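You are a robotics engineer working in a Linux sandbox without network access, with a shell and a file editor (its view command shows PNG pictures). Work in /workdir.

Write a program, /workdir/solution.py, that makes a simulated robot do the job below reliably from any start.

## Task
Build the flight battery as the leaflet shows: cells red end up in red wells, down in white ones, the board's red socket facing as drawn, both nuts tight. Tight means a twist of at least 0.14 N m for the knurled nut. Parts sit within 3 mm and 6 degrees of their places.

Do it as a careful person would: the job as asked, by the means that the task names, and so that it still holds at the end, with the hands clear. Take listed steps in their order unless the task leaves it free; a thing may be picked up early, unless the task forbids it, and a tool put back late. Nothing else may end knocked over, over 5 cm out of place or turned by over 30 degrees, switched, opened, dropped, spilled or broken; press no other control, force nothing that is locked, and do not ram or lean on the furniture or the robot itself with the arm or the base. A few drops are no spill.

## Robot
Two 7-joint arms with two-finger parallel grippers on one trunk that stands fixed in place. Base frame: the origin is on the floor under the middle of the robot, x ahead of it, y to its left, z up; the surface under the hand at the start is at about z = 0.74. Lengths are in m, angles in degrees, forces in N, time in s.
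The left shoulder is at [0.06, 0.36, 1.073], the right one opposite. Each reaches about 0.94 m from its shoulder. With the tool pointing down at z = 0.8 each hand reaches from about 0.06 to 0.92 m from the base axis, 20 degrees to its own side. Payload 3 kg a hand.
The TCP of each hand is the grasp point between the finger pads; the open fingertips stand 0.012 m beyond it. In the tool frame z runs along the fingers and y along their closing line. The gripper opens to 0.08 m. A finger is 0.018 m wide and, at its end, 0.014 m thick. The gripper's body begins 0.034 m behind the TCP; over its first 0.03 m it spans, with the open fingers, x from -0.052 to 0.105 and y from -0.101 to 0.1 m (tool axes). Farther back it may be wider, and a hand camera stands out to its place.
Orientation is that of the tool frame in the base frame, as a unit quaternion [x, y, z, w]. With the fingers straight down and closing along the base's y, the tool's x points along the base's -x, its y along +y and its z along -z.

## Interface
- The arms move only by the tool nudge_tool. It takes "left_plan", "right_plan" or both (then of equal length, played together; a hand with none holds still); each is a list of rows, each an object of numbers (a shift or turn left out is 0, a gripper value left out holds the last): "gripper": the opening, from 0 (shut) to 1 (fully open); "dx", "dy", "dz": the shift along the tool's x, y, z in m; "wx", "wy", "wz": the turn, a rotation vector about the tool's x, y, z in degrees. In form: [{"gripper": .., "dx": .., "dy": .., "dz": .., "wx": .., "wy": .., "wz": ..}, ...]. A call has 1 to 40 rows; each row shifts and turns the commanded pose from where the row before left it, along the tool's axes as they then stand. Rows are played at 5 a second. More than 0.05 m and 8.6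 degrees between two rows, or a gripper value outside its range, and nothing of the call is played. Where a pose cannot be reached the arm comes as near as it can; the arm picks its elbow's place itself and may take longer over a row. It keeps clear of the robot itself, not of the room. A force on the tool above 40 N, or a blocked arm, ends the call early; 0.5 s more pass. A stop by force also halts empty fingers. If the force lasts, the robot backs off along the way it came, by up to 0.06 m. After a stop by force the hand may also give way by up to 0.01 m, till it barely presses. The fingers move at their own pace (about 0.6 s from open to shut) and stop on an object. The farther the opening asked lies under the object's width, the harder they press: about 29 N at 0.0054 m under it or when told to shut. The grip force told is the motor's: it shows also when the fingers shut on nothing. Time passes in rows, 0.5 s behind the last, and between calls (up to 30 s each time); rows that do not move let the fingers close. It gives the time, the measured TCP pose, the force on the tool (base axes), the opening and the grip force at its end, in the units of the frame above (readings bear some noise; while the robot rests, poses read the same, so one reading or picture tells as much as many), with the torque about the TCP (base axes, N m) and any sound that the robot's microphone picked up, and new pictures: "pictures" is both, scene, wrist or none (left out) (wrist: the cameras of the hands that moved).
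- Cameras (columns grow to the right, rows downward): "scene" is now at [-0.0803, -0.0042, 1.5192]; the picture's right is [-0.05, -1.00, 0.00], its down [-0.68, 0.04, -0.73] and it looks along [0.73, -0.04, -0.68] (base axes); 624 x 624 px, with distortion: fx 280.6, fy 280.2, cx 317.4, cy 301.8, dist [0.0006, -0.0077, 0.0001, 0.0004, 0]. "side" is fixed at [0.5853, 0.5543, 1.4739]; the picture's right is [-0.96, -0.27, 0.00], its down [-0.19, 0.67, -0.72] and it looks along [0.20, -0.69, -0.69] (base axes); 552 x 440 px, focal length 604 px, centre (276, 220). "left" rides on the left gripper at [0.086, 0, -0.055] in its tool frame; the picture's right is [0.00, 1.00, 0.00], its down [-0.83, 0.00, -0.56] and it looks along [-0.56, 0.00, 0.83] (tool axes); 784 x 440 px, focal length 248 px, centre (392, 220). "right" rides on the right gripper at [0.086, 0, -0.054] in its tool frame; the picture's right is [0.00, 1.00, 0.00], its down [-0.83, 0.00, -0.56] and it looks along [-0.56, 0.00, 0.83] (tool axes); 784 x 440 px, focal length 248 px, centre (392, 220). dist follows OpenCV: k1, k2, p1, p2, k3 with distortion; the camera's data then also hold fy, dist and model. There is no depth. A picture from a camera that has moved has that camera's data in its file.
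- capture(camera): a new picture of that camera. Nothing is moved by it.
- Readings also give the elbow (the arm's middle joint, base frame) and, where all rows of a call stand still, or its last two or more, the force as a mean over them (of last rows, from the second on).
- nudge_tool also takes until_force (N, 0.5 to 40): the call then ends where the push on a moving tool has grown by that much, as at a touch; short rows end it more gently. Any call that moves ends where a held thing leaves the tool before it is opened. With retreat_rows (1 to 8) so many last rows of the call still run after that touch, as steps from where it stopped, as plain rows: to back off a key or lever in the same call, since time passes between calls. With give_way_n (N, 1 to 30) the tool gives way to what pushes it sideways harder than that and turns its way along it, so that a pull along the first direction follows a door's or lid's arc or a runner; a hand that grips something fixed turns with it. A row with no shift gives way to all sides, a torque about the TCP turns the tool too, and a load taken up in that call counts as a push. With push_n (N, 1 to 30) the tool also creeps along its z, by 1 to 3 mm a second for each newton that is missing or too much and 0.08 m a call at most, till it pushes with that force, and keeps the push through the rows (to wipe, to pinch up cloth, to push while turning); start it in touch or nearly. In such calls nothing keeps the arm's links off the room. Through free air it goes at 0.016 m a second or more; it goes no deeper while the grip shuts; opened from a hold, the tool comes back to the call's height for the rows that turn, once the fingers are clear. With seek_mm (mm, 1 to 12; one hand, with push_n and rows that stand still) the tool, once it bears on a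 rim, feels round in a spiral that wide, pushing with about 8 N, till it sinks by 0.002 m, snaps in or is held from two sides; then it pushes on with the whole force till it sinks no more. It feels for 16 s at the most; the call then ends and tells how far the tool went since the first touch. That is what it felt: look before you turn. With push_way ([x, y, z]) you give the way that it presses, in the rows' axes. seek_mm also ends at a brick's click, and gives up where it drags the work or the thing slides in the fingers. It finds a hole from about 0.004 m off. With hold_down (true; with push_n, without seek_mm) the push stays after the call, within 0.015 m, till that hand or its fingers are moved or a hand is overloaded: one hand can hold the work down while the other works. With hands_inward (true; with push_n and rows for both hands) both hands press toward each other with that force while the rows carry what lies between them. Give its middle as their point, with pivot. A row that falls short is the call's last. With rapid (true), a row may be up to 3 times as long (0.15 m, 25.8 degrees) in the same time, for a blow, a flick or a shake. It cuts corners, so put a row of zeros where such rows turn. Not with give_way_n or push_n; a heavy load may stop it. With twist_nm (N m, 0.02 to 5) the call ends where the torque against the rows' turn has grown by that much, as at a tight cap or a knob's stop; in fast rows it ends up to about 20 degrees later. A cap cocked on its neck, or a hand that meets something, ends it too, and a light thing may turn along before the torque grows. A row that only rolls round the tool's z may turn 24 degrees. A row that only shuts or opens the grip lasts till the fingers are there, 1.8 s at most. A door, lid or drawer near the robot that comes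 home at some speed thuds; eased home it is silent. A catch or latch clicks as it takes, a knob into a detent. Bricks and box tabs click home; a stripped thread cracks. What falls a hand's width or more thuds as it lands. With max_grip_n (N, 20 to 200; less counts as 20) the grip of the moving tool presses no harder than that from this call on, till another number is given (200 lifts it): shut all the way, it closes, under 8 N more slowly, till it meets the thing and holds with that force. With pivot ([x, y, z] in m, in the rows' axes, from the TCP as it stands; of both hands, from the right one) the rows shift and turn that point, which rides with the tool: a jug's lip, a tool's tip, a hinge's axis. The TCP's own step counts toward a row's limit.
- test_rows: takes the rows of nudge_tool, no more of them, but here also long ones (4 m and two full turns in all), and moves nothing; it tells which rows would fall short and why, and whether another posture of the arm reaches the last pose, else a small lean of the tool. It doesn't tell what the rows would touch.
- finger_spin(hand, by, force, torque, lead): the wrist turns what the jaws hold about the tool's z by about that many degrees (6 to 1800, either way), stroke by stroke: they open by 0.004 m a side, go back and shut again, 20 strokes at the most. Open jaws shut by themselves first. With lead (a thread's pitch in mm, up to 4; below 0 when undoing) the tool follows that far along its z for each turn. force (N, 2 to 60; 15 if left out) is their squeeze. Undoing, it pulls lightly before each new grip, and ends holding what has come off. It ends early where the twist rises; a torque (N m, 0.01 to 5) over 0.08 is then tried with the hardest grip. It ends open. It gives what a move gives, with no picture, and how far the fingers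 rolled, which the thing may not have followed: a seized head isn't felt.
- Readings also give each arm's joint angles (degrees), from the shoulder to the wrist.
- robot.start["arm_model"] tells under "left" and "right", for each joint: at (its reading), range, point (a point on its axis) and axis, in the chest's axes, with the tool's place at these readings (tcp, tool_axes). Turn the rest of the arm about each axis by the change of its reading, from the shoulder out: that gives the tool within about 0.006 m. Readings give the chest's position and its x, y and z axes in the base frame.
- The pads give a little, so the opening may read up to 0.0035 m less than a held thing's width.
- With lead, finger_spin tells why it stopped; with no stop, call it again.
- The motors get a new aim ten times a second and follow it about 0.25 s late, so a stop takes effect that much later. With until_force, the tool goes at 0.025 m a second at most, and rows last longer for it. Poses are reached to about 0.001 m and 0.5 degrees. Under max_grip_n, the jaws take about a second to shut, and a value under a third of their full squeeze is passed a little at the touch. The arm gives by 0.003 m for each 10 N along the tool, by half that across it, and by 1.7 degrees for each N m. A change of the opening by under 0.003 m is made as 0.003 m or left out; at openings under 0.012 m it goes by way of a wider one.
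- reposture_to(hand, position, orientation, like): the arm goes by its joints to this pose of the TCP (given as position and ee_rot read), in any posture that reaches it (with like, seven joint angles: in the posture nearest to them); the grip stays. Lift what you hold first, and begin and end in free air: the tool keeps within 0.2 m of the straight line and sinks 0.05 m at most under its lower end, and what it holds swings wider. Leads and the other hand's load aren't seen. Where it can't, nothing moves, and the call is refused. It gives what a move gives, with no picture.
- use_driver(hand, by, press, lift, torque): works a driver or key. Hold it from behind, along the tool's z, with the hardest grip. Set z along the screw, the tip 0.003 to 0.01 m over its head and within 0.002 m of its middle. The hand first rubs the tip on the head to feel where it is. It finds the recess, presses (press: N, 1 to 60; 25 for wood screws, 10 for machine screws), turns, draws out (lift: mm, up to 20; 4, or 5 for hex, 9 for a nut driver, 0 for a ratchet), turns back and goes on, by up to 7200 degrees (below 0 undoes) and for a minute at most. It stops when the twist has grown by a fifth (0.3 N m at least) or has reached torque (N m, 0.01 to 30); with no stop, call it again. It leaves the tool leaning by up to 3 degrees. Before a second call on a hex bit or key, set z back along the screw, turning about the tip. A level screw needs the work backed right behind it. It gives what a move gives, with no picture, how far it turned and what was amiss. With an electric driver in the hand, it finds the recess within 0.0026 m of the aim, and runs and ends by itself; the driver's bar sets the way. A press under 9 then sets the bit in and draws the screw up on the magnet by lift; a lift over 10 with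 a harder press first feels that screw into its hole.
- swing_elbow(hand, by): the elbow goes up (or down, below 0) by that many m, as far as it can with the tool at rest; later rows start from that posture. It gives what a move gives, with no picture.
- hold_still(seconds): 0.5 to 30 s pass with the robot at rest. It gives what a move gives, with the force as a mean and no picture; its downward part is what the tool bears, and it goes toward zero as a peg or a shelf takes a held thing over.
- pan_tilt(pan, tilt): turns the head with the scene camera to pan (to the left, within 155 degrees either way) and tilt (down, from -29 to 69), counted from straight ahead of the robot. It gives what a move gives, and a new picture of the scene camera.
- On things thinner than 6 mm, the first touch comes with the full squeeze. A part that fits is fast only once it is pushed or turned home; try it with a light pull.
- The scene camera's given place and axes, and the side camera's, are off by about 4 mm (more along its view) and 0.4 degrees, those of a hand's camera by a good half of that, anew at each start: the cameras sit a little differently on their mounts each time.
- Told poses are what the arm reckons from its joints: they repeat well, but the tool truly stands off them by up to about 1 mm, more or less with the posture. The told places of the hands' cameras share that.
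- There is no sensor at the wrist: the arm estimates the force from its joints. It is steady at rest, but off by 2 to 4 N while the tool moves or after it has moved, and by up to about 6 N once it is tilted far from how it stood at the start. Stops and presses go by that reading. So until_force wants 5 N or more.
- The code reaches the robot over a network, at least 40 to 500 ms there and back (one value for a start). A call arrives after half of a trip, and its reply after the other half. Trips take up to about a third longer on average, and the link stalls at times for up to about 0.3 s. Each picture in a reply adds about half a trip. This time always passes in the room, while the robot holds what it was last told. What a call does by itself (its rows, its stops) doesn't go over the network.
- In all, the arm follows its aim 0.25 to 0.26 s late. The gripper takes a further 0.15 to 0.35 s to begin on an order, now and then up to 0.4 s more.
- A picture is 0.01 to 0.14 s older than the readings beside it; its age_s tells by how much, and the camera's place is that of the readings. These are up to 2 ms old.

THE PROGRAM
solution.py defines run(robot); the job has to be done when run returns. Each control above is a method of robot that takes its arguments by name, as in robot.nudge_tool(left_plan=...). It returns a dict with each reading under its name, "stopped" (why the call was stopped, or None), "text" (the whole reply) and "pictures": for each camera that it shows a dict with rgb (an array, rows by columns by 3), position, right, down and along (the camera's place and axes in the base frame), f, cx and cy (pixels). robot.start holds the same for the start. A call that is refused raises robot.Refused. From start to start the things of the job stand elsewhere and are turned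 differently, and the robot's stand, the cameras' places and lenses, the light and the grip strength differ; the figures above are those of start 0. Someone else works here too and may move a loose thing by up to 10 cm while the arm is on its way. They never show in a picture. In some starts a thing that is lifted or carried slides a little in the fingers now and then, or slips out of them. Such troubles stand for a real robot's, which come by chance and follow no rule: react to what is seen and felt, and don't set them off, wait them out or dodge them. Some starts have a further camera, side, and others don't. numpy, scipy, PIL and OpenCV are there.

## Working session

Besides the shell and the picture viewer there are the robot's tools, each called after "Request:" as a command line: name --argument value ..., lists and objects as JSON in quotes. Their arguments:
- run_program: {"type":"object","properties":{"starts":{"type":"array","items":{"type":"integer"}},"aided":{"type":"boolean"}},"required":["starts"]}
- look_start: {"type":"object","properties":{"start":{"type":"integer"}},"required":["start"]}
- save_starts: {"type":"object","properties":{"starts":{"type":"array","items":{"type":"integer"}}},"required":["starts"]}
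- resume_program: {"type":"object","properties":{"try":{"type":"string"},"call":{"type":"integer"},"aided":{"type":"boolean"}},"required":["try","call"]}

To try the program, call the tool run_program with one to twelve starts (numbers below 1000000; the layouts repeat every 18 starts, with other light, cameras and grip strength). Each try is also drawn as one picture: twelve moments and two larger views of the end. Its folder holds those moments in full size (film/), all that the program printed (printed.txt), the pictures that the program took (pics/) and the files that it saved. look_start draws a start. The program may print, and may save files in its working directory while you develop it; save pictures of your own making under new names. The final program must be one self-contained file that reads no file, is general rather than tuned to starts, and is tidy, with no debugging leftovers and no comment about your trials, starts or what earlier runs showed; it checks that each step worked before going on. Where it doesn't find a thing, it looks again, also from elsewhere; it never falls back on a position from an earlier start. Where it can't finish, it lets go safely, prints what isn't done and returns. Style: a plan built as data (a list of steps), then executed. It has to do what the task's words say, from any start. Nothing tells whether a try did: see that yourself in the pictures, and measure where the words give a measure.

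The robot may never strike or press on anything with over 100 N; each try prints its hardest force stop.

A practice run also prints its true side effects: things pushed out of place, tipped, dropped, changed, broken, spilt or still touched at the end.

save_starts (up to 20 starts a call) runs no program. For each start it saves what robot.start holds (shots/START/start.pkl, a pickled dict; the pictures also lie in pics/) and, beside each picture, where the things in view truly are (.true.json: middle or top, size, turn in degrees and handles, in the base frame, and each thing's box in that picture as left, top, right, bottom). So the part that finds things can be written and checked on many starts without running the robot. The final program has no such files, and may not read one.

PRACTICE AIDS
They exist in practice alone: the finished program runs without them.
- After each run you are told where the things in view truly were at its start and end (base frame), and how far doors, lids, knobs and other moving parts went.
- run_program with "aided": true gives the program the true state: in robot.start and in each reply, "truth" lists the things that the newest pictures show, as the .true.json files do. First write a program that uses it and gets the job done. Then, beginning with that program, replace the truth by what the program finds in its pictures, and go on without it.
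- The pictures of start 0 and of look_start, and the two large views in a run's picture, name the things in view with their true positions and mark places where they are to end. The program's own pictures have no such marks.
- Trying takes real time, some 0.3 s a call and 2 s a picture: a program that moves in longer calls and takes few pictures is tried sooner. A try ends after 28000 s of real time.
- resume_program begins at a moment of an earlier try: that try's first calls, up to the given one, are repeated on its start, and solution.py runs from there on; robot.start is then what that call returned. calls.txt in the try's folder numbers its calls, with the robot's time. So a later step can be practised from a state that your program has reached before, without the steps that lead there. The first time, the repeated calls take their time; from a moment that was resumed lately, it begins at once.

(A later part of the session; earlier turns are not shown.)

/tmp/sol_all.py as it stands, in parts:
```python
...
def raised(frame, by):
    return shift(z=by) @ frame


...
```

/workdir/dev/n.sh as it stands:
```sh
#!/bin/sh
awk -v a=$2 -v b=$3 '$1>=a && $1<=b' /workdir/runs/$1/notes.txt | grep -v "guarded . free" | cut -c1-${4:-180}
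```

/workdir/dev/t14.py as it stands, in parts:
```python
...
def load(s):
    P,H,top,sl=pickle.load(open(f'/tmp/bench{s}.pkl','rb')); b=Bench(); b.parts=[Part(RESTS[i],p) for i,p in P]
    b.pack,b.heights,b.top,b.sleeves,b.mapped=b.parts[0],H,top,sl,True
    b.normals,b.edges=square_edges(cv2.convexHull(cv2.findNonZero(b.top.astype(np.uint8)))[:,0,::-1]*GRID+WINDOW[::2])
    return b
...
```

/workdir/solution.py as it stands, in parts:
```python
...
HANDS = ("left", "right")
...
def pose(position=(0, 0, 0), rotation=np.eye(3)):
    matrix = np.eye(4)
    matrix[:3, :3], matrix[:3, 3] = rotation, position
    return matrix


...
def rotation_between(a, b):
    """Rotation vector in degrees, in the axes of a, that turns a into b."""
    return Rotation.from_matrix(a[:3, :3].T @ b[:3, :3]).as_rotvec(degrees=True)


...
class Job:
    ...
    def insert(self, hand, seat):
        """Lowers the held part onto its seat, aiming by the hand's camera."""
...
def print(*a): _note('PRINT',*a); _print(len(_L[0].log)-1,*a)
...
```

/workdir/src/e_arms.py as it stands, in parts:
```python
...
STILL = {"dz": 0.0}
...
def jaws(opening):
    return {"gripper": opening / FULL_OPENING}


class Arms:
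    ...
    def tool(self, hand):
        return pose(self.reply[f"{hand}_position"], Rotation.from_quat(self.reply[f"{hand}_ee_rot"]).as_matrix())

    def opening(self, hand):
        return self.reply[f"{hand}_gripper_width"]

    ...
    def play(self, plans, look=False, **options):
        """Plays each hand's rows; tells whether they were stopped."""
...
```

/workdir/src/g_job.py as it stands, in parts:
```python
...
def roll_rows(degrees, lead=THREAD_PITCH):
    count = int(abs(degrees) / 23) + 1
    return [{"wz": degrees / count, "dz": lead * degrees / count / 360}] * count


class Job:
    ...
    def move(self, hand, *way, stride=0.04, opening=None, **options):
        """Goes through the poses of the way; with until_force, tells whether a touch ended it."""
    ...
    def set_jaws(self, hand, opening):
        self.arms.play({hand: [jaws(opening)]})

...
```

```bash
cd /workdir; grep -l finger_spin runs/*/calls.txt | head -20; ls runs | sed 's/_start.*//' | uniq -c | awk '{printf "%s:%s ",$2,$1}'; echo; ls runs/037_start120; cat dev/t60.py dev/t61.py dev/e6.py
```

```text
runs/009_start12/calls.txt
runs/011_start12/calls.txt
runs/012_start12/calls.txt
runs/013_start12/calls.txt
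runs/014_start12/calls.txt
001:1 003:1 004:1 005:1 006:1 007:1 008:1 009:1 010:1 011:1 012:1 013:1 014:1 015:1 016:9 017:9 018:1 019:4 020:12 021:2 022:2 023:1 024:1 025:12 026:12 027:1 028:1 029:1 030:12 031:12 032:12 033:8 034:12 035:1 036:12 037:12 
calls.txt
film
film.png
jobs.pkl
log.pkl
notes.txt
pics
printed.txt
solution.py
states.pkl
import pickle,numpy as np,sys,glob
sys.path.insert(0,'/workdir')
from solution import pose,Rotation,HANDS,other,rotation_between,apply,inverse
for r in sys.argv[1:]:
  L=pickle.load(open(f'/workdir/runs/{r}/log.pkl','rb')); print(r)
  T=lambda e,h: pose(e[h+'_position'],Rotation.from_quat(e[h+'_ee_rot']).as_matrix())
  for i,e in enumerate(L):
    a=e['args']
    for h in HANDS:
        p=a.get(h+'_plan')
        if p and len(p) in (3,8) and set(p[0])<= {'wz','dz'} and p[0].get('wz',0)>2 and len(a)<=3:
            o=other(h); d=(T(e,h)-T(L[i-1],h))[:3,3]*1000
            N=[t for t in L[i-1].get('truth',[]) if t['name']=='knurled nut']; off=[apply(inverse(T(L[i-1],k)),min(N,key=lambda t:np.linalg.norm(t['centre']-T(e,k)[:3,3]))['centre'])[0]*1000 for k in (h,o)] if N else [0,0]
            print(i,h[0],len(p),'ang %.0f'%rotation_between(T(L[i-1],h),T(e,h))[2],'tz %.2f>%.2f'%(L[i-1][h+'_wrist_torque'][2],e[h+'_wrist_torque'][2]),'off %.1f %.1f'%tuple(off),'F',e[h+'_contact_force'],'STOP'*bool(e['stopped']))
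import pickle,numpy as np,sys,glob
sys.path.insert(0,'/workdir')
from solution import pose,Rotation,HANDS,other,rotation_between,apply,inverse,heading
np.set_printoptions(suppress=True,precision=1,linewidth=200)
r,a,b=sys.argv[1],int(sys.argv[2]),int(sys.argv[3])
L=pickle.load(open(f'/workdir/runs/{r}/log.pkl','rb'))
T=lambda e,h: pose(e[h+'_position'],Rotation.from_quat(e[h+'_ee_rot']).as_matrix())
for i in range(a,b):
    e=L[i]; A=e['args']; B=[t for t in e['truth'] if t['name']=='pack base'][0]; N=[t for t in e['truth'] if t['name']=='knurled nut']
    print(i,[(k[0],len(v)) for k,v in A.items() if k.endswith('plan')],'base',np.array(B['centre'])*1000,B['yaw'],B['tilt'],*[(np.array(n['centre'])*1000,n['yaw']) for n in N],'|',*['%s %s y%.0f w%.1f'%(h[0],T(e,h)[:3,3]*1000,heading(T(e,h)[:3,1])-90,e[h+'_gripper_width']*1000) for h in HANDS])
def experiment(job):
    job.held={'left':None,'right':job.held['left']}; h='right'
    job.held[h].pose=shift(z=0.0255)@turn('x',0)
    try: job.park('left')
    except Setback as e: print(e)
    _note(job.arms.reply['left_joint angles'],job.arms.reply['left_position'])
    job.bench.tried=[]
    job.let_go(); job.survey(); steps(job,7)
```

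```bash
cd /workdir; cat src/e_arms.py dev/wrap.py dev/resume.py dev/build.sh
```

```text
# -------------------------------------------------------------------- arms

SIDE = {"left": 1, "right": -1}
FULL_OPENING = 0.08
STILL = {"dz": 0.0}
PLAIN_POSTURE = [0, 12, 0, 105, 0, 62, 0]


class Setback(Exception):
    """A step went wrong in a way that another attempt may mend."""


def other(hand):
    return "right" if hand == "left" else "left"


def shoulder(hand):
    return np.array([0.06, 0.36 * SIDE[hand], 1.073])


def lean_and_yaw(hand, tool):
    """A tool's lean from straight down, as a rotation vector, and its yaw as the wrist winds to it."""
    x, y, z = tool[:3, 2]
    lean = unit(np.array([y, -x, 0])) * np.degrees(np.arctan2(np.hypot(x, y), -z))
    upright = (rotated(-lean) @ tool)[:3, 0]
    middle = unwound_yaw(hand, tool[:3, 3])
    return lean, middle + wrap(heading(-upright) - middle)


def unwound_yaw(hand, position):
    """The yaw at which the wrist is in the middle of its range."""
    return heading(position - shoulder(hand)) - 45 * SIDE[hand]


def poses_between(hand, start, end, stride):
    """Tool poses along the straight way, close enough together to be rows."""
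    (lean, yaw), (last_lean, last_yaw) = lean_and_yaw(hand, start), lean_and_yaw(hand, end)
    angle = np.linalg.norm(last_lean - lean) + abs(last_yaw - yaw)
    count = int(max(distance(start, end) / stride, angle / 8)) + 1
    return [pose(start[:3, 3] + t * (end[:3, 3] - start[:3, 3])) @ rotated(lean + t * (last_lean - lean))
            @ downward((0, 0, 0), yaw + t * (last_yaw - yaw)) for t in np.arange(1, count + 1) / count]


def row(start, end):
    values = *apply(inverse(start), end[:3, 3]), *rotation_between(start, end)
    return dict(zip(("dx", "dy", "dz", "wx", "wy", "wz"), map(float, values)))


def jaws(opening):
    return {"gripper": opening / FULL_OPENING}


class Arms:
    """Both arms with their cameras, as the latest reply tells them."""

    def __init__(self, robot):
        self.robot, self.reply = robot, robot.start
        self.mounts, self.balances, self.calibrated = {}, {}, set()
        for hand in HANDS:
            picture = robot.start["pictures"][hand]
            eye = pose(picture["position"], np.column_stack([picture[axis] for axis in ("right", "down", "along")]))
            self.mounts[hand] = inverse(self.tool(hand)) @ eye

    def tool(self, hand):
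        return pose(self.reply[f"{hand}_position"], Rotation.from_quat(self.reply[f"{hand}_ee_rot"]).as_matrix())

    def opening(self, hand):
        return self.reply[f"{hand}_gripper_width"]

    def view(self, hand):
        """The picture that came with the latest reply."""
        return View(self.reply["pictures"][hand], self.tool(hand), self.mounts[hand],
                    self.opening(hand), self.balances.get(hand, np.ones(3)))

    def calibrate(self):
        """Learns from the latest pictures where the cameras really sit and what they make of the grey table."""
        for hand in HANDS:
            view = self.view(hand)
            if hand not in self.balances:
                colours, known = view.from_above(view.rgb, table_grid((0.58, 0.82, -0.3, 0.2), 0.01))
                grey = np.median(colours[known > 0], axis=0)
                self.balances[hand] = grey.mean() / grey
            if hand not in self.calibrated and (mount := true_mount(view)) is not None:
                self.mounts[hand] = mount
                self.calibrated.add(hand)

    def twisted(self, hand):
        joints = self.reply[f"{hand}_joint angles"]
        return abs(joints[2]) > 35 or joints[1] < -10

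    def unwind(self, hand, tool):
        """Takes the tool to this pose by the joints, into a plain posture, if that can be done."""
        with contextlib.suppress(self.robot.Refused):
            self.reply = self.robot.reposture_to(hand=hand, position=tool[:3, 3].tolist(), like=PLAIN_POSTURE,
                                                 orientation=Rotation.from_matrix(tool[:3, :3]).as_quat().tolist())

    def rows(self, hand, way, stride=0.04):
        """The rows that lead from where the tool stands through the poses of the way."""
        poses = [self.tool(hand)]
        for end in way:
            poses += poses_between(hand, poses[-1], end, stride)
        return [row(a, b) for a, b in itertools.pairwise(poses)]

    def play(self, plans, look=False, **options):
        """Plays each hand's rows; tells whether they were stopped."""
        length = max(map(len, plans.values())) + look
        for first in range(0, length, 40):
            last = min(first + 40, length)
            self.reply = self.robot.nudge_tool(
                **{f"{hand}_plan": (rows + [STILL] * length)[first:last] for hand, rows in plans.items()},
                pictures="wrist" if look and last == length else "none", **options)
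            if self.reply["stopped"]:
                return True
        return False


# ---- dev wrapper
import pickle as _pk, time as _time, traceback as _tb, base64 as _b64, zlib as _zl
np.set_printoptions(suppress=True,precision=1,linewidth=200)
_notes=[]
def _show(T): return '%s y%.1f t%s'%(T[:3,3]*1000,heading(T[:3,0]),np.degrees(T[:2,2]))
class _Logger:
    def __init__(s,robot):
        s._r=robot; s.start=robot.start; s.Refused=robot.Refused; s.log=[]; s._keep('start',{},robot.start); s.hook=None
    def _keep(s,name,k,rep):
        e={a:b for a,b in rep.items() if a not in('pictures','arm_model')}
        e['pictures']={c:{a:b for a,b in p.items() if a!='rgb'} for c,p in rep.get('pictures',{}).items()}
        e['call']=name; e['args']=k; s.log.append(e)
        extra=[l for l in rep.get('text','').split('\n') if l and not l.startswith(('left_','right_','t:','chest','head','right joints','left joints','pictures','stopped in row'))]
        if extra and name!='start': _note('   text',' / '.join(extra)[:300])
    def __getattr__(s,name):
        f=getattr(s._r,name)
        def g(**k):
            if s.hook: s.hook(name,k)
            rep=f(**k); s._keep(name,k,rep); return rep
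        return g
_L=[None]
def _note(*a): _notes.append('%4d '%(len(_L[0].log)-1 if _L[0] else 0)+' '.join(map(str,a)))
_NAME={'base':'pack base','spacer':'cell spacer','board':'contact board','nut':'knurled nut','cell':'flight cell'}
def _truth(job,name,P):
    T=[t for t in job.arms.reply.get('truth',[]) if t['name']==_NAME[name]]
    if not T: return ''
    t=min(T,key=lambda t:np.linalg.norm(np.array(t['centre'])-P[:3,3]))
    return 'ERR %s foot %.1f yaw %s tilt %s'%((P[:2,3]-t['centre'][:2])*1000,(P[2,3]-t['foot_top_z'][0])*1000-(32.5 if name=='cell' else 0),t['yaw'],t['tilt'])
_SEATS=[s.arguments[0] for s in PLAN if s.arguments and isinstance(s.arguments[0],Seat)]
_RESTS=RESTS+(ON_RIM,)
def _ri(p): return _RESTS.index(p.rest) if p.rest in _RESTS else 0
def _dump(j,full=True):
    b=j.bench; D=lambda p:p and (_ri(p),p.pose.copy(),p.quality,p.askew,p is b.pack)
    d=dict(i=len(_L[0].log)-1,parts=[D(p) for p in b.parts],held={h:D(p) for h,p in j.held.items()},built=[_SEATS.index(s) for s in b.built],
           mounts=dict(j.arms.mounts),balances=dict(j.arms.balances),sleeves=b.sleeves,mapped=b.mapped)
    if full: d.update(heights=b.heights,top=b.top,normals=b.normals,edges=b.edges)
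    return d
def _load(j,d):
    b=j.bench
    def P(t):
        if not t: return None
        p=Part(_RESTS[t[0]],t[1].copy(),t[2],t[3])
        if t[4]: b.pack=p
        return p
    b.parts=[P(t) for t in d['parts']]; j.held={h:P(t) for h,t in d['held'].items()}
    for k in d['built']: b.fill(_SEATS[k])
    j.strokes=dict.fromkeys(STUDS,0); j.turned=dict.fromkeys(STUDS,0); j.arms.mounts=dict(d['mounts']); j.arms.balances=dict(d['balances']); j.arms.calibrated=set(HANDS)
    b.sleeves=d['sleeves']; b.mapped=d['mapped']
    if 'heights' in d: b.heights=d['heights']; b.top=d['top']; b.normals,b.edges=square_edges(cv2.convexHull(cv2.findNonZero(b.top.astype(np.uint8)))[:,0,::-1]*GRID+WINDOW[::2])
_states=[]; _jobs=[]; _fits=[]
_fit0=fit
def fit(*a,**k):
    r=_fit0(*a,**k); _fits.append(r); return r
def _wrap(name,after):
    f=getattr(Job,name)
    def g(self,*a,**k):
        _fits.clear(); before=None; res='raised'
        if name in('locate','measure','seated'):
            part=a[0] if name=='locate' else self.held[a[0]] if name=='measure' else self.bench.pack; before=part.pose.copy()
            d=_dump(self,False); d.update(kind=name,hand=a[1] if name=='locate' else a[0],part=self.bench.parts.index(part) if part in self.bench.parts else None,seat=_SEATS.index(a[1]) if name=='seated' else None); _states.append(d)
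        try: res=f(self,*a,**k); return res
        finally:
            try: after(self,before,res,*a,**k)
            except Exception as e: _note('note failed',name,repr(e))
    setattr(Job,name,g)
def _q(b=None):
    if not _fits: return 'q-'
    b=b or max(_fits,key=lambda f:f.quality); return 'q%.2f n%d/%d'%(b.quality,b.count,len(_fits))
_wrap('locate',lambda j,b,r,part,hand:_note('  locate',part.name,_q(),'ASKEW'*part.askew,_show(part.pose),'moved',(part.pose-b)[:3,3]*1000,_truth(j,part.name,part.pose)))
_wrap('measure',lambda j,b,r,hand:_note('  measure',hand[0],j.held[hand].name,_q(),j.held[hand].pose[:3,3]*1000,'moved',(j.held[hand].pose-b)[:3,3]*1000,rotation_between(b,j.held[hand].pose),'z %.1f'%((j.arms.tool(hand)@j.held[hand].pose)[2,3]*1000),_truth(j,j.held[hand].name,j.arms.tool(hand)@j.held[hand].pose)))
_wrap('seated',lambda j,b,r,hand,seat:_note('  seated',seat.name,r,_q(_sf(seat)),(_sf(seat).pose-j.bench.pack.pose@seat.place)[:3,3]*1000))
def _sf(seat): return max(_fits[-3 if seat.thread else -1:],key=lambda f:f.quality)
_wrap('approach',lambda j,b,r,g:_note(' grasp',g.hand,g.part.name,_ri(g.part),'x',g.grip.x,'w',g.grip.width,'tips',g.grip.tips,'yaw',g.yaw,'pitch',g.pitch))
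_wrap('take',lambda j,b,r,hand,*a:_note(' took w %.1f'%(j.arms.opening(hand)*1000),'N',j.arms.reply[hand+'_grasp_force']))
_wrap('survey',lambda j,b,r:_note(' survey missing',j.bench.missing(),' '.join('%s%d%s(%.0f %.0f %.0f %.2f)'%(p.name[:2],_ri(p),'~'*p.askew,*p.pose[:3,3]*1000,p.quality) for p in j.bench.parts)))
def _mv(j,b,r,hand,*way,**k):
    if 'until_force' in k: _note('   guarded',hand[0],'stop' if j.arms.reply['stopped'] else 'free','off',(j.arms.tool(hand)-way[-1])[:3,3]*1000,'F',j.arms.reply[hand+'_contact_force'])
_wrap('move',_mv)
_DROP=dict(p=0,rng=None,left=None,most=4,names=('cell','nut','spacer','board','base'),rows=(3,16))
_take=Job.take
def _tk(j,hand,part,tool):
    _take(j,hand,part,tool); D=_DROP
    if D['rng'] is None: D['rng']=np.random.default_rng(int(abs(j.arms.robot.start['left_position'][0]*1e5)+abs(j.arms.robot.start['t']*10))+D.get('seed',0))
    p=D['p'].get(part.name,0) if isinstance(D['p'],dict) else D['p']
    D['left']=int(D['rng'].integers(*D['rows'])) if D['most']>0 and D['rng'].random()<p else None; D['hand']=hand
Job.take=_tk
_play=Arms.play
def _pl(a,plans,look=False,**o):
    D=_DROP; h=D.get('hand')
    if D['left'] is not None and list(plans)==[h]:
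        rows=plans[h]
        if any('gripper' in r for r in rows): D['left']=None
        elif len(rows)>D['left']:
            k=D['left']; D['left']=None; D['most']-=1; w=a.opening(h)
            _play(a,{h:rows[:k]+[jaws(min(w+0.006,0.08)),STILL,STILL,jaws(0)]}); _note('DROP at',a.tool(h)[:3,3]*1000)
            a.reply['stopped']='the thing has left the tool'; return True
        else: D['left']-=len(rows)
    return _play(a,plans,look,**o)
Arms.play=_pl
_carry=carry_out
def carry_out(job,step):
    _note('STEP',step.name,'t',job.arms.reply['t'],'real %.0f'%(_time.time()-_t0))
    _jobs.append(dict(_dump(job),step=PLAN.index(step)))
    return _carry(job,step)
_print=print
def print(*a): _note('PRINT',*a); _print(len(_L[0].log)-1,*a)
_run=run
def run(robot):
    global _t0
    _t0=_time.time(); _L[0]=_Logger(robot)
    try: _run(_L[0])
    except Exception: _print(_tb.format_exc()[-900:])
    finally:
        _pk.dump(_L[0].log,open('log.pkl','wb')); _pk.dump(_states,open('states.pkl','wb')); open('jobs.pkl','wb').write(_zl.compress(_pk.dumps(_jobs))); open('notes.txt','w').write('\n'.join(_notes)+'\n')
"""resume.py RUN CALL exp.py : builds solution.py that loads the job's state at that call and runs experiment(job)"""
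import sys,glob,pickle,zlib,base64
run,call,exp=sys.argv[1],int(sys.argv[2]),sys.argv[3]
d=sorted(glob.glob(f'/workdir/runs/{run}'))[-1]
J=pickle.loads(zlib.decompress(open(d+'/jobs.pkl','rb').read())); S=pickle.load(open(d+'/states.pkl','rb'))
full=dict([x for x in J if x['i']<=call][-1]); later=[s for s in S if full['i']<s['i']<=call]
if later: full.update(later[-1])
print('state of call',full['i'],'step',full['step'])
src=''.join(open(f).read() for f in sorted(glob.glob('/workdir/src/[a-z]_*.py')))+open('wrap.py').read()
src+='\n_STATE=_pk.loads(_zl.decompress(_b64.b64decode(%r)))\n'%base64.b64encode(zlib.compress(pickle.dumps(full)))
src+='''
def _run(robot):
    job=Job.__new__(Job); job.arms=Arms.__new__(Arms); job.arms.robot=robot; job.arms.reply=robot.start
    job.bench=Bench(); _load(job,_STATE); _jobs.append(dict(_dump(job),step=_STATE['step']))
    experiment(job)
def steps(job,*numbers):
    for n in numbers:
        if not carry_out(job,PLAN[n]): print('FAILED',PLAN[n].name); return False
    return True
'''+open(exp).read()
open('/workdir/solution.py','w').write(src)
#!/bin/sh
cd /workdir
if [ "$1" = final ]; then cat src/[a-z]_*.py > solution.py; else cat src/[a-z]_*.py dev/wrap.py > solution.py; [ -n "$1" ] && echo "$1" >> solution.py; fi
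python3 -c "import solution"
```

```bash
cd /workdir/dev; cat > t63.py <<'EOF'
"""give of the arm at the end of a stroke, free against tight"""
import pickle,numpy as np,sys,glob
sys.path.insert(0,'/workdir')
from solution import pose,Rotation,HANDS,other,rotation_between,apply,inverse
for d in sorted(sum((glob.glob('/workdir/runs/%s*'%a) for a in sys.argv[1:]),[])):
  L=pickle.load(open(d+'/log.pkl','rb'))
  T=lambda e,h: pose(e[h+'_position'],Rotation.from_quat(e[h+'_ee_rot']).as_matrix())
  for h in HANDS:
    S=[]
    for i,e in enumerate(L):
        a=e['args']; p=a.get(h+'_plan')
        if p and len(p)==3 and set(p[0])<= {'wz','dz'} and p[0].get('wz',0)>2 and len(a)<=3:
            ang=rotation_between(T(L[i-1],h),T(e,h))[2]
            S.append((e[h+'_wrist_torque'][2]-L[i-1][h+'_wrist_torque'][2],ang,e[h+'_grasp_force'],e[h+'_wrist_torque'][2]))
    S=np.array(S)
    if len(S): print(d.split('_')[-1],h[0],'N %.0f'%S[:,2].mean(),' '.join('%.1f'%(64-a) for a in S[:,1]),'|',' '.join('%.2f'%a for a in S[:,3]))
EOF
python3 t63.py 037; for r in 009 011 012 013 014; do echo == $r; python3 - <<EOF
import pickle,glob
try:
    L=pickle.load(open('/workdir/runs/${r}_start12/log.pkl','rb'))
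    for i,e in enumerate(L):
        if e.get('call')=='finger_spin': print(i,e['args'],e['stopped'],[l for l in e['text'].split('\n') if not l.startswith(('left_','right_','t:','chest','head'))])
except Exception as e: print(e)
EOF
done
```

```text
start120 l N 26 0.2 -0.2 0.2 -0.2 0.1 0.2 0.3 0.3 | 0.02 0.02 0.09 0.11 0.15 0.26 0.07 -0.07
start120 r N 26 -0.0 -0.2 0.1 0.1 0.2 0.2 0.2 -0.1 -0.6 | 0.00 0.00 -0.05 0.14 0.05 0.07 -0.11 -0.12 -0.03
start123 l N 30 -0.5 -0.2 -0.1 -0.0 -0.1 0.2 -0.2 0.1 0.3 | 0.01 -0.11 -0.03 0.22 0.06 -0.08 0.15 0.10 0.16
start123 r N 30 0.1 -0.4 0.1 0.1 0.1 -0.0 -0.2 -0.2 | -0.09 -0.14 0.06 -0.04 -0.09 -0.01 0.00 0.07
start131 l N 35 0.1 0.2 0.2 0.1 0.1 0.4 0.2 0.4 0.6 | -0.02 -0.04 -0.06 0.12 0.09 0.16 0.22 0.13 0.23
start131 r N 35 -0.0 0.1 -0.1 -0.1 -0.0 0.0 0.3 0.3 | -0.18 -0.17 -0.18 0.02 -0.11 0.19 -0.09 0.04
start132 l N 43 0.2 0.1 0.3 0.1 0.1 0.2 0.4 0.1 0.3 | 0.09 0.23 0.53 0.39 0.34 0.48 0.61 0.14 0.52
start132 r N 43 -0.3 0.3 -0.5 -0.4 0.2 -0.2 0.5 0.0 0.3 0.4 0.4 0.4 0.5 | 0.11 0.03 0.10 0.06 -0.03 0.15 0.33 0.23 0.39 0.42 0.55 0.39 0.37
start133 l N 43 -0.1 0.3 0.3 -0.1 0.2 -0.1 0.3 0.2 | 0.09 -0.05 -0.01 0.05 -0.08 0.20 0.42 0.17
start133 r N 43 -0.3 -0.5 -0.1 -0.0 -0.0 0.1 0.4 0.2 -0.1 | -0.05 -0.08 -0.04 -0.05 0.17 -0.09 0.19 -0.10 -0.09
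start134 l N 37 -0.1 -0.1 -0.2 0.3 0.2 -0.1 -0.1 0.4 0.0 | -0.06 -0.13 -0.12 0.00 0.13 0.24 0.05 0.12 0.15
start134 r N 37 0.0 0.1 -0.6 -0.1 0.0 -0.1 -0.2 -0.3 | -0.03 0.08 -0.09 -0.07 -0.05 -0.19 0.09 0.01
start135 l N 41 -0.2 -0.4 -0.0 -0.2 -0.2 -0.0 0.4 -0.1 0.1 0.0 -0.1 -0.1 -0.0 | 0.04 0.10 0.12 -0.01 0.05 0.21 0.44 0.15 0.18 0.18 0.10 -0.04 0.02
start135 r N 41 -0.1 -0.1 0.1 0.3 -0.0 -0.2 -0.2 0.1 -0.3 | -0.07 -0.10 0.13 0.20 0.23 -0.21 -0.24 -0.22 -0.06
start136 l N 27 -0.1 0.0 -0.2 -0.3 0.3 0.0 -0.0 -0.1 | 0.17 0.14 0.08 0.08 0.04 0.22 0.27 0.21
start136 r N 27 0.0 -0.0 0.1 -0.1 -0.1 0.2 -0.4 -0.1 -0.4 | 0.21 0.03 0.14 0.15 0.17 0.18 0.00 0.23 -0.04
start137 l N 26 -0.0 -0.3 -0.2 -0.0 -0.3 -0.6 -0.7 -0.7 | 0.09 0.07 0.13 0.14 -0.02 0.06 0.05 -0.08
start137 r N 26 -0.3 -0.1 0.2 -0.0 0.3 0.1 0.1 0.3 0.3 0.3 -0.0 -0.4 | 0.14 0.03 -0.06 -0.02 0.00 0.04 0.13 0.32 0.35 0.14 0.11 -0.06
start138 l N 42 -0.1 0.0 -0.1 0.2 -0.5 0.5 0.2 0.0 | 0.03 0.05 -0.05 0.06 -0.14 0.22 0.02 0.11
start138 r N 42 0.2 -0.2 -0.0 0.4 0.2 0.5 0.4 0.5 0.3 | 0.12 0.11 0.00 0.25 0.24 0.30 0.30 0.31 0.33
start139 l N 23 0.2 -0.2 -0.3 0.1 -0.2 -0.1 0.3 0.2 0.1 -0.3 | -0.07 -0.09 0.11 -0.02 0.21 -0.03 0.09 0.13 0.11 0.22
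start139 r N 23 -0.2 0.1 -0.0 0.1 -0.1 -0.2 0.0 -0.1 | 0.06 0.01 0.09 0.20 0.05 0.16 0.30 0.49
start140 l N 26 0.0 0.0 -0.4 -0.3 -0.3 0.2 0.1 -0.1 | 0.07 -0.02 -0.01 0.05 0.05 0.13 0.19 0.21
start140 r N 26 0.0 -0.1 -0.3 -0.2 0.1 0.4 0.2 -0.2 -0.0 | -0.16 -0.04 0.06 0.19 -0.01 0.02 -0.13 0.03 0.08
== 009
[Errno 2] No such file or directory: '/workdir/runs/009_start12/log.pkl'
== 011
[Errno 2] No such file or directory: '/workdir/runs/011_start12/log.pkl'
== 012
[Errno 2] No such file or directory: '/workdir/runs/012_start12/log.pkl'
== 013
[Errno 2] No such file or directory: '/workdir/runs/013_start12/log.pkl'
== 014
[Errno 2] No such file or directory: '/workdir/runs/014_start12/log.pkl'
```

```bash
cd /workdir; for r in 009 011 012 013 014; do echo == $r; grep finger_spin runs/${r}_start12/calls.txt | cut -c1-200| head -8; grep -i -n "spin\|roll\|twist\|torque" runs/${r}_start12/printed.txt | cut -c1-260 | head -12; done; cat runs/037_start139/printed.txt; cd dev; ./n.sh 037_start139 150 400 200 | grep -n STEP; tail -60 ../runs/037_start139/calls.txt | cut -c1-170
```

```text
== 009
91 249.0 s finger_spin
93 300.0 s finger_spin
95 350.1 s finger_spin
97 410.6 s finger_spin
11:spin r [0.5994, -0.0923, 0.8321] F [1.1, 2.0, -0.3] T [0.05, -0.09, -0.1] w 0.0307 0.1 None 249.0
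12:   | fingers rolled: 720.0
16:spin r [0.5983, -0.0928, 0.831] F [0.1, 1.9, -0.4] T [-0.09, -0.27, 0.04] w 0.0296 0.0 None 300.0
17:   | fingers rolled: 720.0
21:spin r [0.5976, -0.0945, 0.8288] F [1.0, 0.9, -0.6] T [-0.24, 0.0, 0.06] w 0.0296 0.2 None 350.1
22:   | fingers rolled: 720.0
26:spin r [0.596, -0.0953, 0.8292] F [1.4, 1.8, 1.3] T [-0.23, 0.2, -0.03] w 0.0302 0.0 None 410.6
27:   | fingers rolled: 720.0
== 011
156 360.9 s finger_spin
161 406.9 s finger_spin
163 446.9 s finger_spin
165 487.0 s finger_spin
167 515.4 s finger_spin
3:spin r [0.6078, 0.0069, 0.8284] F [0.8, 1.2, -0.6] T [-0.21, -0.09, 0.03] w 0.0312 0.1 None 360.9
4:   | fingers rolled: 500.0
10:spin r [0.6026, -0.09, 0.8295] F [0.3, 0.5, 0.2] T [0.0, 0.1, -0.18] w 0.0315 0.0 None 406.9
11:   | fingers rolled: 540.0
14:spin r [0.602, -0.0912, 0.8295] F [0.4, 0.6, 0.3] T [0.04, -0.08, -0.01] w 0.0312 0.1 None 446.9
15:   | fingers rolled: 540.0
18:spin r [0.598, -0.0934, 0.8284] F [0.2, 1.4, -1.4] T [-0.35, -0.17, -0.09] w 0.0307 0.0 None 487.0
19:   | fingers rolled: 540.0
22:spin r [0.5963, -0.0942, 0.83] F [0.9, 1.7, -0.4] T [-0.08, -0.04, 0.06] w 0.0299 0.0 the twist at the wrist rose to the torque asked for 515.4
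23:   | fingers rolled: 153.0
25:   | stopped: the twist at the wrist rose to the torque asked for
== 012
156 360.9 s finger_spin
161 406.9 s finger_spin
163 446.9 s finger_spin
165 487.0 s finger_spin
167 515.4 s finger_spin
== 013
156 360.9 s finger_spin
161 406.9 s finger_spin
163 446.9 s finger_spin
165 487.0 s finger_spin
167 515.4 s finger_spin
260 659.8 s finger_spin
262 666.7 s finger_spin
52:spin r [0.595, -0.0946, 0.8278] F [0.8, 1.3, 1.0] T [-0.3, -0.18, 0.06] w 0.0307 0.0 None 659.8
53:   | fingers rolled: 25.0
56:spin r [0.5949, -0.0936, 0.8278] F [0.0, 1.2, -1.4] T [-0.03, -0.29, 0.07] w 0.0302 0.0 None 666.7
57:   | fingers rolled: 25.0
== 014
156 360.9 s finger_spin
161 406.9 s finger_spin
163 446.9 s finger_spin
165 487.0 s finger_spin
167 515.4 s finger_spin
260 659.8 s finger_spin
262 666.7 s finger_spin
44 cell red end up in the well at (0, 17.5): the cell slipped out of the left hand
385 The flight battery is built.
8: 171 STEP screw nut 2 on t 448.1 real 324
27: 209 STEP turn nut 1 down to the board t 547.9 real 400
30: 245 STEP tighten nut 2 t 606.9 real 475
33: 313 STEP tighten nut 1 t 707.1 real 575
36: 353 STEP again t 769.5 real 633
39: 385 STEP hands clear t 821.3 real 677
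326 731.3 s nudge_tool
327 732.6 s nudge_tool
328 733.8 s nudge_tool
329 735.8 s nudge_tool
330 736.5 s nudge_tool
331 737.7 s nudge_tool
332 738.9 s nudge_tool
333 740.8 s nudge_tool
334 741.6 s nudge_tool
335 742.7 s nudge_tool
336 743.6 s nudge_tool
337 745.0 s nudge_tool
338 745.8 s nudge_tool
339 747.3 s nudge_tool
340 748.2 s nudge_tool
341 749.6 s nudge_tool
342 750.4 s nudge_tool
343 751.5 s nudge_tool
344 752.5 s nudge_tool
345 753.9 s nudge_tool
346 754.7 s nudge_tool
347 755.8 s nudge_tool
348 757.0 s nudge_tool
349 758.1 s nudge_tool
350 762.8 s nudge_tool
351 763.9 s nudge_tool
352 765.1 s nudge_tool
353 769.5 s nudge_tool
354 770.3 s nudge_tool
355 775.1 s nudge_tool
356 777.0 s nudge_tool
357 779.1 s nudge_tool
358 780.3 s nudge_tool
359 781.1 s nudge_tool
360 784.9 s nudge_tool
361 786.9 s nudge_tool
362 788.8 s nudge_tool
363 789.8 s nudge_tool
364 791.0 s nudge_tool
365 792.9 s nudge_tool
366 793.7 s nudge_tool
367 794.9 s nudge_tool
368 795.8 s nudge_tool
369 797.3 s nudge_tool
370 798.1 s nudge_tool
371 799.1 s nudge_tool
372 800.0 s nudge_tool
373 801.6 s nudge_tool
374 802.3 s nudge_tool
375 803.5 s nudge_tool
376 804.4 s nudge_tool
377 805.9 s nudge_tool
378 806.7 s nudge_tool
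379 807.8 s nudge_tool
380 809.0 s nudge_tool
381 810.2 s nudge_tool
382 814.0 s nudge_tool
383 815.2 s nudge_tool
384 816.4 s nudge_tool
385 821.3 s nudge_tool
```

```bash
cd /workdir/dev; python3 - <<'EOF'
import pickle
L=pickle.load(open('/workdir/runs/037_start139/log.pkl','rb'))
for i in range(353,368):
    e=L[i]; print(i,{k:(len(v),v[0]) if k.endswith('plan') else v for k,v in e['args'].items()},e['left_gripper_width'],e['right_gripper_width'],e['left_position'])
EOF
grep -n "NUT_WIDTH\|NUT_SEAT\|^STUDS" ../src/b_models.py; grep -n "def over_nut" -A8 ../src/f_planning.py; grep -n "nut" ../src/b_models.py
```

```text
353 {'left_plan': (18, {'dx': 1.1102230246251565e-16, 'dy': -1.1102230246251565e-16, 'dz': 0.0, 'wx': -2.582571486939733e-15, 'wy': -1.0859072654175884e-14, 'wz': 6.354786640574139e-15}), 'pictures': 'none'} 0.0338 0.0342 [0.64, 0.4603, 1.0703]
354 {'right_plan': (1, {'dx': 0.0, 'dy': 0.0, 'dz': 0.0, 'wx': -6.301443429568916e-17, 'wy': -7.016567389772224e-15, 'wz': 6.211306118521279e-15}), 'pictures': 'none'} 0.0338 0.0342 [0.6401, 0.4601, 1.0702]
355 {'right_plan': (21, {'dx': -0.004612758770631498, 'dy': 0.017360251719905795, 'dz': 0.01081262518029602, 'wx': -2.30583070913612, 'wy': 0.4916279943133561, 'wz': -5.5094965387813355, 'gripper': 0.42500000000000004}), 'pictures': 'wrist'} 0.0338 0.0342 [0.6402, 0.46, 1.0702]
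356 {'right_plan': (1, {'dx': -0.0010521322105154218, 'dy': -0.0007766629181245044, 'dz': -0.00037696533146136524, 'wx': 0.235438565894822, 'wy': -0.15233979144690415, 'wz': 0.05040278962593835}), 'pictures': 'none'} 0.0338 0.0342 [0.6402, 0.4598, 1.0703]
357 {'right_plan': (8, {'dx': 0.0031288386455958217, 'dy': 5.9479334573953047e-05, 'dz': 0.0031632303549877783, 'wx': 0.02945582359069131, 'wy': -0.019000959155912916, 'wz': 0.006298530655454808}), 'pictures': 'none', 'until_force': 9.0} 0.0338 0.0342 [0.6401, 0.4599, 1.0703]
358 {'right_plan': (1, {'gripper': 0.0}), 'pictures': 'none', 'max_grip_n': 40} 0.0338 0.0188 [0.6402, 0.4598, 1.0703]
359 {'left_plan': (1, {'dx': 1.1102230246251565e-16, 'dy': 0.0, 'dz': 0.0, 'wx': 5.962764771416749e-19, 'wy': -7.016691297666149e-15, 'wz': -8.863187039991609e-16}), 'pictures': 'none'} 0.0338 0.0188 [0.6402, 0.4598, 1.0703]
360 {'left_plan': (16, {'dx': -0.004743168685019672, 'dy': -0.03539200765813849, 'dz': 0.014895272403695703, 'wx': -0.008182616486667809, 'wy': 0.00023877595615766033, 'wz': 3.1137511572955647, 'gripper': 0.42500000000000004}), 'pictures': 'wrist'} 0.0338 0.0188 [0.7071, -0.0353, 0.8613]
361 {'left_plan': (1, {'dx': 0.0022006257726466805, 'dy': -0.0024856274072966866, 'dz': -0.0016555270273185263, 'wx': 0.16966484387384284, 'wy': -0.19196154336918636, 'wz': 0.13200403433603133}), 'pictures': 'none'} 0.0338 0.0188 [0.7032, -0.0359, 0.8629]
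362 {'left_plan': (7, {'dx': -3.685964474531289e-05, 'dy': 7.306929902023418e-05, 'dz': 0.004992327034029187, 'wx': 0.030392602498850594, 'wy': -0.012193724948456377, 'wz': 0.034050223552898135}), 'pictures': 'none', 'until_force': 9.0} 0.0338 0.0188 [0.7036, -0.0353, 0.8278]
363 {'left_plan': (1, {'gripper': 0.0}), 'pictures': 'none', 'max_grip_n': 40} 0.0192 0.0188 [0.7036, -0.0353, 0.828]
364 {'left_plan': (3, {'wz': 21.333333333333332, 'dz': 4.148148148148148e-05}), 'pictures': 'none'} 0.0186 0.0188 [0.7044, -0.0353, 0.8283]
365 {'left_plan': (5, {'gripper': 0.375}), 'pictures': 'none'} 0.0296 0.0188 [0.7037, -0.035, 0.8273]
366 {'left_plan': (1, {'dx': -0.00013336740183977902, 'dy': -0.00028972184497960685, 'dz': -0.0006987663333819505, 'wx': -0.08481828068695275, 'wy': -0.2123895596120657, 'wz': 0.2558302736395576}), 'pictures': 'none'} 0.0296 0.0188 [0.7038, -0.0354, 0.8287]
367 {'left_plan': (1, {'gripper': 0.0}), 'pictures': 'none'} 0.0192 0.0188 [0.7036, -0.0355, 0.8287]
110:STUDS, STUD_TOP = (-48.0, 48.0), 80.0
116:NUT_SEAT, THREAD_START, NUT_HEIGHT, NUT_WIDTH = 73.2, 77.5, 13.0, 19.7
132:NUT = (disc(0, 0, NUT_WIDTH, 0, NUT_HEIGHT, "white", "lit"), disc(0, 0, 4.5, 0, NUT_HEIGHT, "white", "hole"))
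197:    Rest("nut", NUT, (), 0, (Grip(3.5, ALL_ROUND, 34, NUT_WIDTH),)),
200:              tuple(Grip(4, (yaw,), opening, NUT_WIDTH, 4, 0, cost, True, (pitch,))
202:              shift(-NUT_HEIGHT / 2 * MM, 0, NUT_WIDTH / 2 * MM) @ turn("y", 90))
172:def over_nut(pack, stud, yaw, pitch=0.0):
173-    return downward(apply(pack, (stud * MM, 0, (NUT_SEAT + 2.5) * MM + tips_below(pitch))), yaw, pitch)
174-
175-
176-def work_cost(pack, obstacles, takings):
177-    """How much a pack standing there would hinder the work on its nuts and the taking of the flat parts."""
178-    cost = 0.0
179-    for stud in STUDS:
180-        hand, yaw = nut_turner(pack, stud)
197:    Rest("nut", NUT, (), 0, (Grip(3.5, ALL_ROUND, 34, NUT_WIDTH),)),
199:ON_RIM = Rest("nut", NUT, (Solid(1.5, 0, 10, 15, 0, 0, 17, "white"), Solid(-5, 0, 3.2, 5, 0, 0, 17, "white")), 360,
203:KIT = {"base": 1, "cell": 6, "spacer": 1, "board": 1, "nut": 2}
```

```bash
cd /workdir/dev; cat > e7.py <<'EOF'
def experiment(job):
    h='left'; A=job.arms; start=A.tool(h)
    def stroke(rows,grip=True,**o):
        st=A.play({h:rows},**o); ang=rotation_between(start,A.tool(h))[2]; tz=A.reply[h+'_wrist_torque'][2]
        A.play({h:[jaws(0.03),*roll_rows(-ang,0),STILL]}); job.move(h,start)
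        if grip: A.play({h:[jaws(0)]})
        return '%.0f%s(%.2f)'%(ang,'*' if st else '',tz)
    for thr in (0.16,0.24,0.32,0.45):
        print('tight',thr,' '.join(stroke([{"wz":3.0}]*8,twist_nm=thr) for _ in range(6)))
    job.set_jaws(h,0.03)
    for thr in (0.16,0.24):
        print('air',thr,' '.join(stroke([{"wz":3.0}]*8,False,twist_nm=thr) for _ in range(6)))
    # axial slip force
    job.move(h,raised(start,0.005)); A.play({h:[jaws(0)]}); A.play({h:[STILL]*3})
    print('grip',A.reply[h+'_grasp_force'],A.opening(h),A.reply[h+'_contact_force'],A.tool(h)[2,3])
    for depth in (0.003,0.006,0.009,0.012):
        job.set_jaws(h,0.03); job.move(h,raised(start,0.005)); A.play({h:[jaws(0)]}); A.play({h:[STILL]*3}); z=A.tool(h)[2,3]; f=A.reply[h+'_contact_force'][2]
        A.play({h:[{'dz':depth/4}]*4+[STILL]*2})
        print('push',depth,'went %.1f'%((z-A.tool(h)[2,3])*1000),'F',f,A.reply[h+'_contact_force'],A.reply['stopped'])
    job.set_jaws(h,0.03)
EOF
python3 resume.py 037_start139 363 e7.py
```

```text
state of call 360 step 15
```

Request:
resume_program --try "037_start139" --call 363 --aided true

```text
start 139: the program ran to its end; ended at 1008 s after 148 calls; force stops 0; side effects: pack nut2 is still touched; picture: runs/038_start139/film.png
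truly, at the start (base frame, m): 
truly, at the end (base frame, m): pack base middle [0.716, -0.083, 0.78], turned 103.0 degrees; flight cell middle [0.739, -0.102, 0.777], turned -127.0 degrees; flight cell middle [0.733, -0.079, 0.777], turned -44.0 degrees; flight cell middle [0.727, -0.056, 0.777], turned -13.0 degrees; flight cell middle [0.694, -0.064, 0.777], turned 107.0 degrees; flight cell middle [0.705, -0.11, 0.777], turned 103.0 degrees; flight cell middle [0.699, -0.087, 0.777], turned 153.0 degrees; cell spacer middle [0.716, -0.083, 0.805], turned -76.0 degrees; contact board middle [0.716, -0.083, 0.82], turned 104.0 degrees; knurled nut middle [0.705, -0.036, 0.819], turned 154.0 degrees; knurled nut middle [0.727, -0.13, 0.82], turned 57.0 degrees; cell holder middle [0.726, 0.205, 0.748], turned -80.0 degrees; flight battery leaflet middle [1.02, -0.017, 0.873], turned -91.0 degrees; receiver middle [0.72, -0.475, 0.767], turned -90.0 degrees; card holder middle [0.72, -0.475, 0.747], turned -90.0 degrees
24 tight 0.16 4*(-0.03) 24(0.00) 1*(0.11) 1*(-0.08) 1*(0.00) 1*(0.00)
48 tight 0.24 24(0.02) 24(0.02) 24(0.08) 24(-0.12) 3*(0.03) 23(-0.05)
72 tight 0.32 24(0.03) 24(0.16) 24(-0.02) 24(0.07) 24(-0.09) 24(0.02)
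96 tight 0.45 24(0.07) 24(0.02) 24(0.10) 24(0.17) 24(0.14) 24(0.04)
115 air 0.16 24(-0.04) 20*(0.08) 24(-0.02) 5*(0.05) 24(0.03) 24(-0.07)
133 air 0.24 24(0.07) 24(-0.04) 24(-0.02) 24(-0.07) 24(-0.07) 24(-0.05)
136 grip 23.0 0.0184 [1.1, 1.2, 0.2] 0.8326
141 push 0.003 went 0.0 F -1.9 [-2.7, 0.3, 3.5] None
146 push 0.006 went 0.0 F -1.0 [-3.9, 1.8, 9.4] None
Traceback (most recent call last):
  File "solution.py", line 1879, in run
    try: _run(_L[0])
         ~~~~^^^^^^^
  File "solution.py", line 1889, in _run
    experiment(job)
    ~~~~~~~~~~^^^^^
  File "solution.py", line 1910, in experiment
    job.set_jaws(h,0.03); job.move(h,raised(start,0.005)); A.play({h:[jaws(0)]}); A.play({h:[STILL]*3}); z=A.tool(h)[2,3]; f=A.reply[h+'_contact_force'][2]
                          ~~~~~~~~^^^^^^^^^^^^^^^^^^^^^^^
  File "solution.py", line 1829, in g
    try: res=f(self,*a,**k); return res
             ~^^^^^^^^^^^^^
  File "solution.py", line 1328, in move
    raise Setback(f"the {hand} arm fell short")
<run_path>.Setback: the left arm fell short
```

```bash
cd /workdir/dev; cat > e7.py <<'EOF'
def experiment(job):
    h='left'; A=job.arms; start=A.tool(h)
    job.set_jaws(h,0.03)
    job.move(h,raised(start,0.006)); A.play({h:[jaws(0)]}); A.play({h:[STILL]*3})
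    z=A.tool(h)[2,3]; print('grip',A.reply[h+'_grasp_force'],A.opening(h),A.reply[h+'_contact_force'],z)
    for k in range(12):
        A.play({h:[{'dz':0.0015}]+[STILL]*2})
        print('push',(k+1)*1.5,'went %.1f'%((z-A.tool(h)[2,3])*1000),'F',A.reply[h+'_contact_force'],A.reply['stopped'],A.opening(h))
        if z-A.tool(h)[2,3]>0.004 or A.reply['stopped']: break
EOF
python3 resume.py 037_start139 363 e7.py
```

```text
state of call 360 step 15
```

Request:
resume_program --try "037_start139" --call 363 --aided true

```text
start 139: the program ran to its end; ended at 808 s after 16 calls; force stops 0; side effects: pack nut1 is still touched; pack nut2 is still touched; picture: runs/039_start139/film.png
truly, at the start (base frame, m): 
truly, at the end (base frame, m): pack base middle [0.716, -0.083, 0.78], turned 103.0 degrees; flight cell middle [0.739, -0.102, 0.777], turned -127.0 degrees; flight cell middle [0.733, -0.079, 0.777], turned -45.0 degrees; flight cell middle [0.728, -0.056, 0.777], turned -13.0 degrees; flight cell middle [0.694, -0.064, 0.777], turned 106.0 degrees; flight cell middle [0.705, -0.11, 0.777], turned 103.0 degrees; flight cell middle [0.7, -0.087, 0.777], turned 153.0 degrees; cell spacer middle [0.717, -0.083, 0.805], turned -76.0 degrees; contact board middle [0.717, -0.083, 0.82], turned 104.0 degrees; knurled nut middle [0.705, -0.036, 0.819], turned 165.0 degrees; knurled nut middle [0.728, -0.129, 0.82], turned 58.0 degrees; cell holder middle [0.726, 0.205, 0.748], turned -80.0 degrees; flight battery leaflet middle [1.02, -0.017, 0.873], turned -91.0 degrees; receiver middle [0.72, -0.475, 0.767], turned -90.0 degrees; card holder middle [0.72, -0.475, 0.747], turned -90.0 degrees
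4 grip 22.8 0.0188 [-0.2, -2.5, -1.4] 0.8339
5 push 1.5 went 0.0 F [-1.6, -1.3, 2.3] None 0.0188
6 push 3.0 went 0.0 F [-2.5, -0.5, 3.9] None 0.0188
7 push 4.5 went 0.0 F [-3.9, 0.3, 7.5] None 0.0188
8 push 6.0 went 0.0 F [-4.9, 0.9, 8.9] None 0.0188
9 push 7.5 went 0.1 F [-5.5, 1.2, 10.8] None 0.0188
10 push 9.0 went 1.2 F [-5.0, -1.1, 12.1] None 0.0188
11 push 10.5 went 1.7 F [-3.4, -1.0, 11.8] None 0.0188
12 push 12.0 went 1.9 F [-4.1, -0.5, 14.2] None 0.0188
13 push 13.5 went 2.0 F [-6.5, 1.0, 17.6] None 0.0188
14 push 15.0 went 2.0 F [-6.7, 1.2, 19.5] None 0.0188
15 push 16.5 went 2.1 F [-10.2, 2.6, 24.7] None 0.0188
16 push 18.0 went 2.1 F [-8.5, 2.8, 24.3] None 0.0188
```

```bash
cd /workdir/dev; cat > e7.py <<'EOF'
def nut_yaw(job,h):
    T=job.arms.reply['truth']; p=job.arms.tool(h)[:3,3]
    n=min([t for t in T if t['name']=='knurled nut'],key=lambda t:np.linalg.norm(t['centre']-p)); b=[t for t in T if t['name']=='pack base'][0]
    return (n['yaw']-b['yaw'])%360
def experiment(job):
    h='left'; A=job.arms; start=A.tool(h)
    tz=lambda:'%.2f/%.2f'%(A.reply[h+'_wrist_torque'][2],rotation_between(start,A.tool(h))[2])
    for rows in [[{"wz":3.0}]*2]*4+[[{"wz":1.0}]*6]*4+[[{"wz":21.0}]*3]*4:
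        out=[tz()]
        A.play({h:rows}); out.append(tz())
        A.play({h:[STILL]}); out.append(tz())
        A.play({h:[STILL]*5}); out.append(tz())
        job.set_jaws(h,0.03); out.append('open '+tz())
        A.play({h:[STILL]}); out.append(tz())
        ang=rotation_between(start,A.tool(h))[2]
        A.play({h:[*roll_rows(-ang,0),STILL]}); job.move(h,start); A.play({h:[jaws(0)]})
        print(len(rows),rows[0],' '.join(out),nut_yaw(job,h))
EOF
python3 resume.py 037_start139 363 e7.py
```

```text
state of call 360 step 15
```

Request:
resume_program --try "037_start139" --call 363 --aided true

```text
start 139: the program ran to its end; ended at 893 s after 96 calls; force stops 0; side effects: pack nut1 is still touched; pack nut2 is still touched; picture: runs/040_start139/film.png
truly, at the start (base frame, m): 
truly, at the end (base frame, m): pack base middle [0.716, -0.083, 0.78], turned 104.0 degrees; flight cell middle [0.739, -0.102, 0.777], turned -126.0 degrees; flight cell middle [0.733, -0.079, 0.777], turned -44.0 degrees; flight cell middle [0.727, -0.055, 0.777], turned -12.0 degrees; flight cell middle [0.693, -0.064, 0.777], turned 107.0 degrees; flight cell middle [0.705, -0.11, 0.777], turned 104.0 degrees; flight cell middle [0.699, -0.087, 0.777], turned 154.0 degrees; cell spacer middle [0.716, -0.083, 0.805], turned -76.0 degrees; contact board middle [0.716, -0.083, 0.82], turned 104.0 degrees; knurled nut middle [0.704, -0.036, 0.82], turned 159.0 degrees; knurled nut middle [0.727, -0.129, 0.82], turned 58.0 degrees; cell holder middle [0.726, 0.205, 0.748], turned -80.0 degrees; flight battery leaflet middle [1.02, -0.017, 0.873], turned -91.0 degrees; receiver middle [0.72, -0.475, 0.767], turned -90.0 degrees; card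 holder middle [0.72, -0.475, 0.747], turned -90.0 degrees
8 2 {'wz': 3.0} -0.06/0.00 0.05/5.96 0.01/5.96 0.01/5.96 open 0.00/6.37 0.01/6.37 61.0
16 2 {'wz': 3.0} -0.01/-0.11 0.04/6.01 0.01/6.01 0.00/6.01 open -0.05/6.01 -0.05/6.01 61.0
24 2 {'wz': 3.0} -0.05/0.11 0.04/5.85 0.01/5.85 -0.01/5.85 open -0.06/5.85 -0.05/5.85 61.0
32 2 {'wz': 3.0} 0.03/-0.26 -0.05/6.01 -0.05/6.01 -0.10/6.01 open -0.14/6.01 -0.14/6.01 60.0
40 6 {'wz': 1.0} -0.04/0.00 0.08/6.01 0.02/6.01 0.01/6.11 open -0.06/6.11 -0.06/6.11 60.0
48 6 {'wz': 1.0} -0.03/-0.15 0.13/5.85 0.08/5.85 0.06/5.85 open -0.02/5.85 -0.01/5.85 59.0
56 6 {'wz': 1.0} 0.06/-0.25 0.24/5.34 0.21/5.50 0.19/5.49 open 0.14/6.01 0.13/6.01 58.0
64 6 {'wz': 1.0} 0.02/-0.00 0.18/5.60 0.13/5.75 0.10/5.75 open 0.02/5.75 0.02/5.75 58.0
72 3 {'wz': 21.0} 0.13/-0.26 0.04/62.89 0.02/62.89 0.02/62.82 open 0.06/62.82 0.05/62.82 58.0
80 3 {'wz': 21.0} 0.02/-0.15 -0.07/63.15 0.05/63.15 0.04/63.15 open 0.04/63.15 0.04/63.15 57.0
88 3 {'wz': 21.0} -0.05/0.36 0.15/63.56 0.12/63.72 0.12/63.72 open 0.03/63.31 0.03/63.31 57.0
96 3 {'wz': 21.0} 0.06/0.11 -0.09/63.40 -0.09/63.31 -0.08/63.31 open -0.10/63.31 -0.09/63.31 55.0
```

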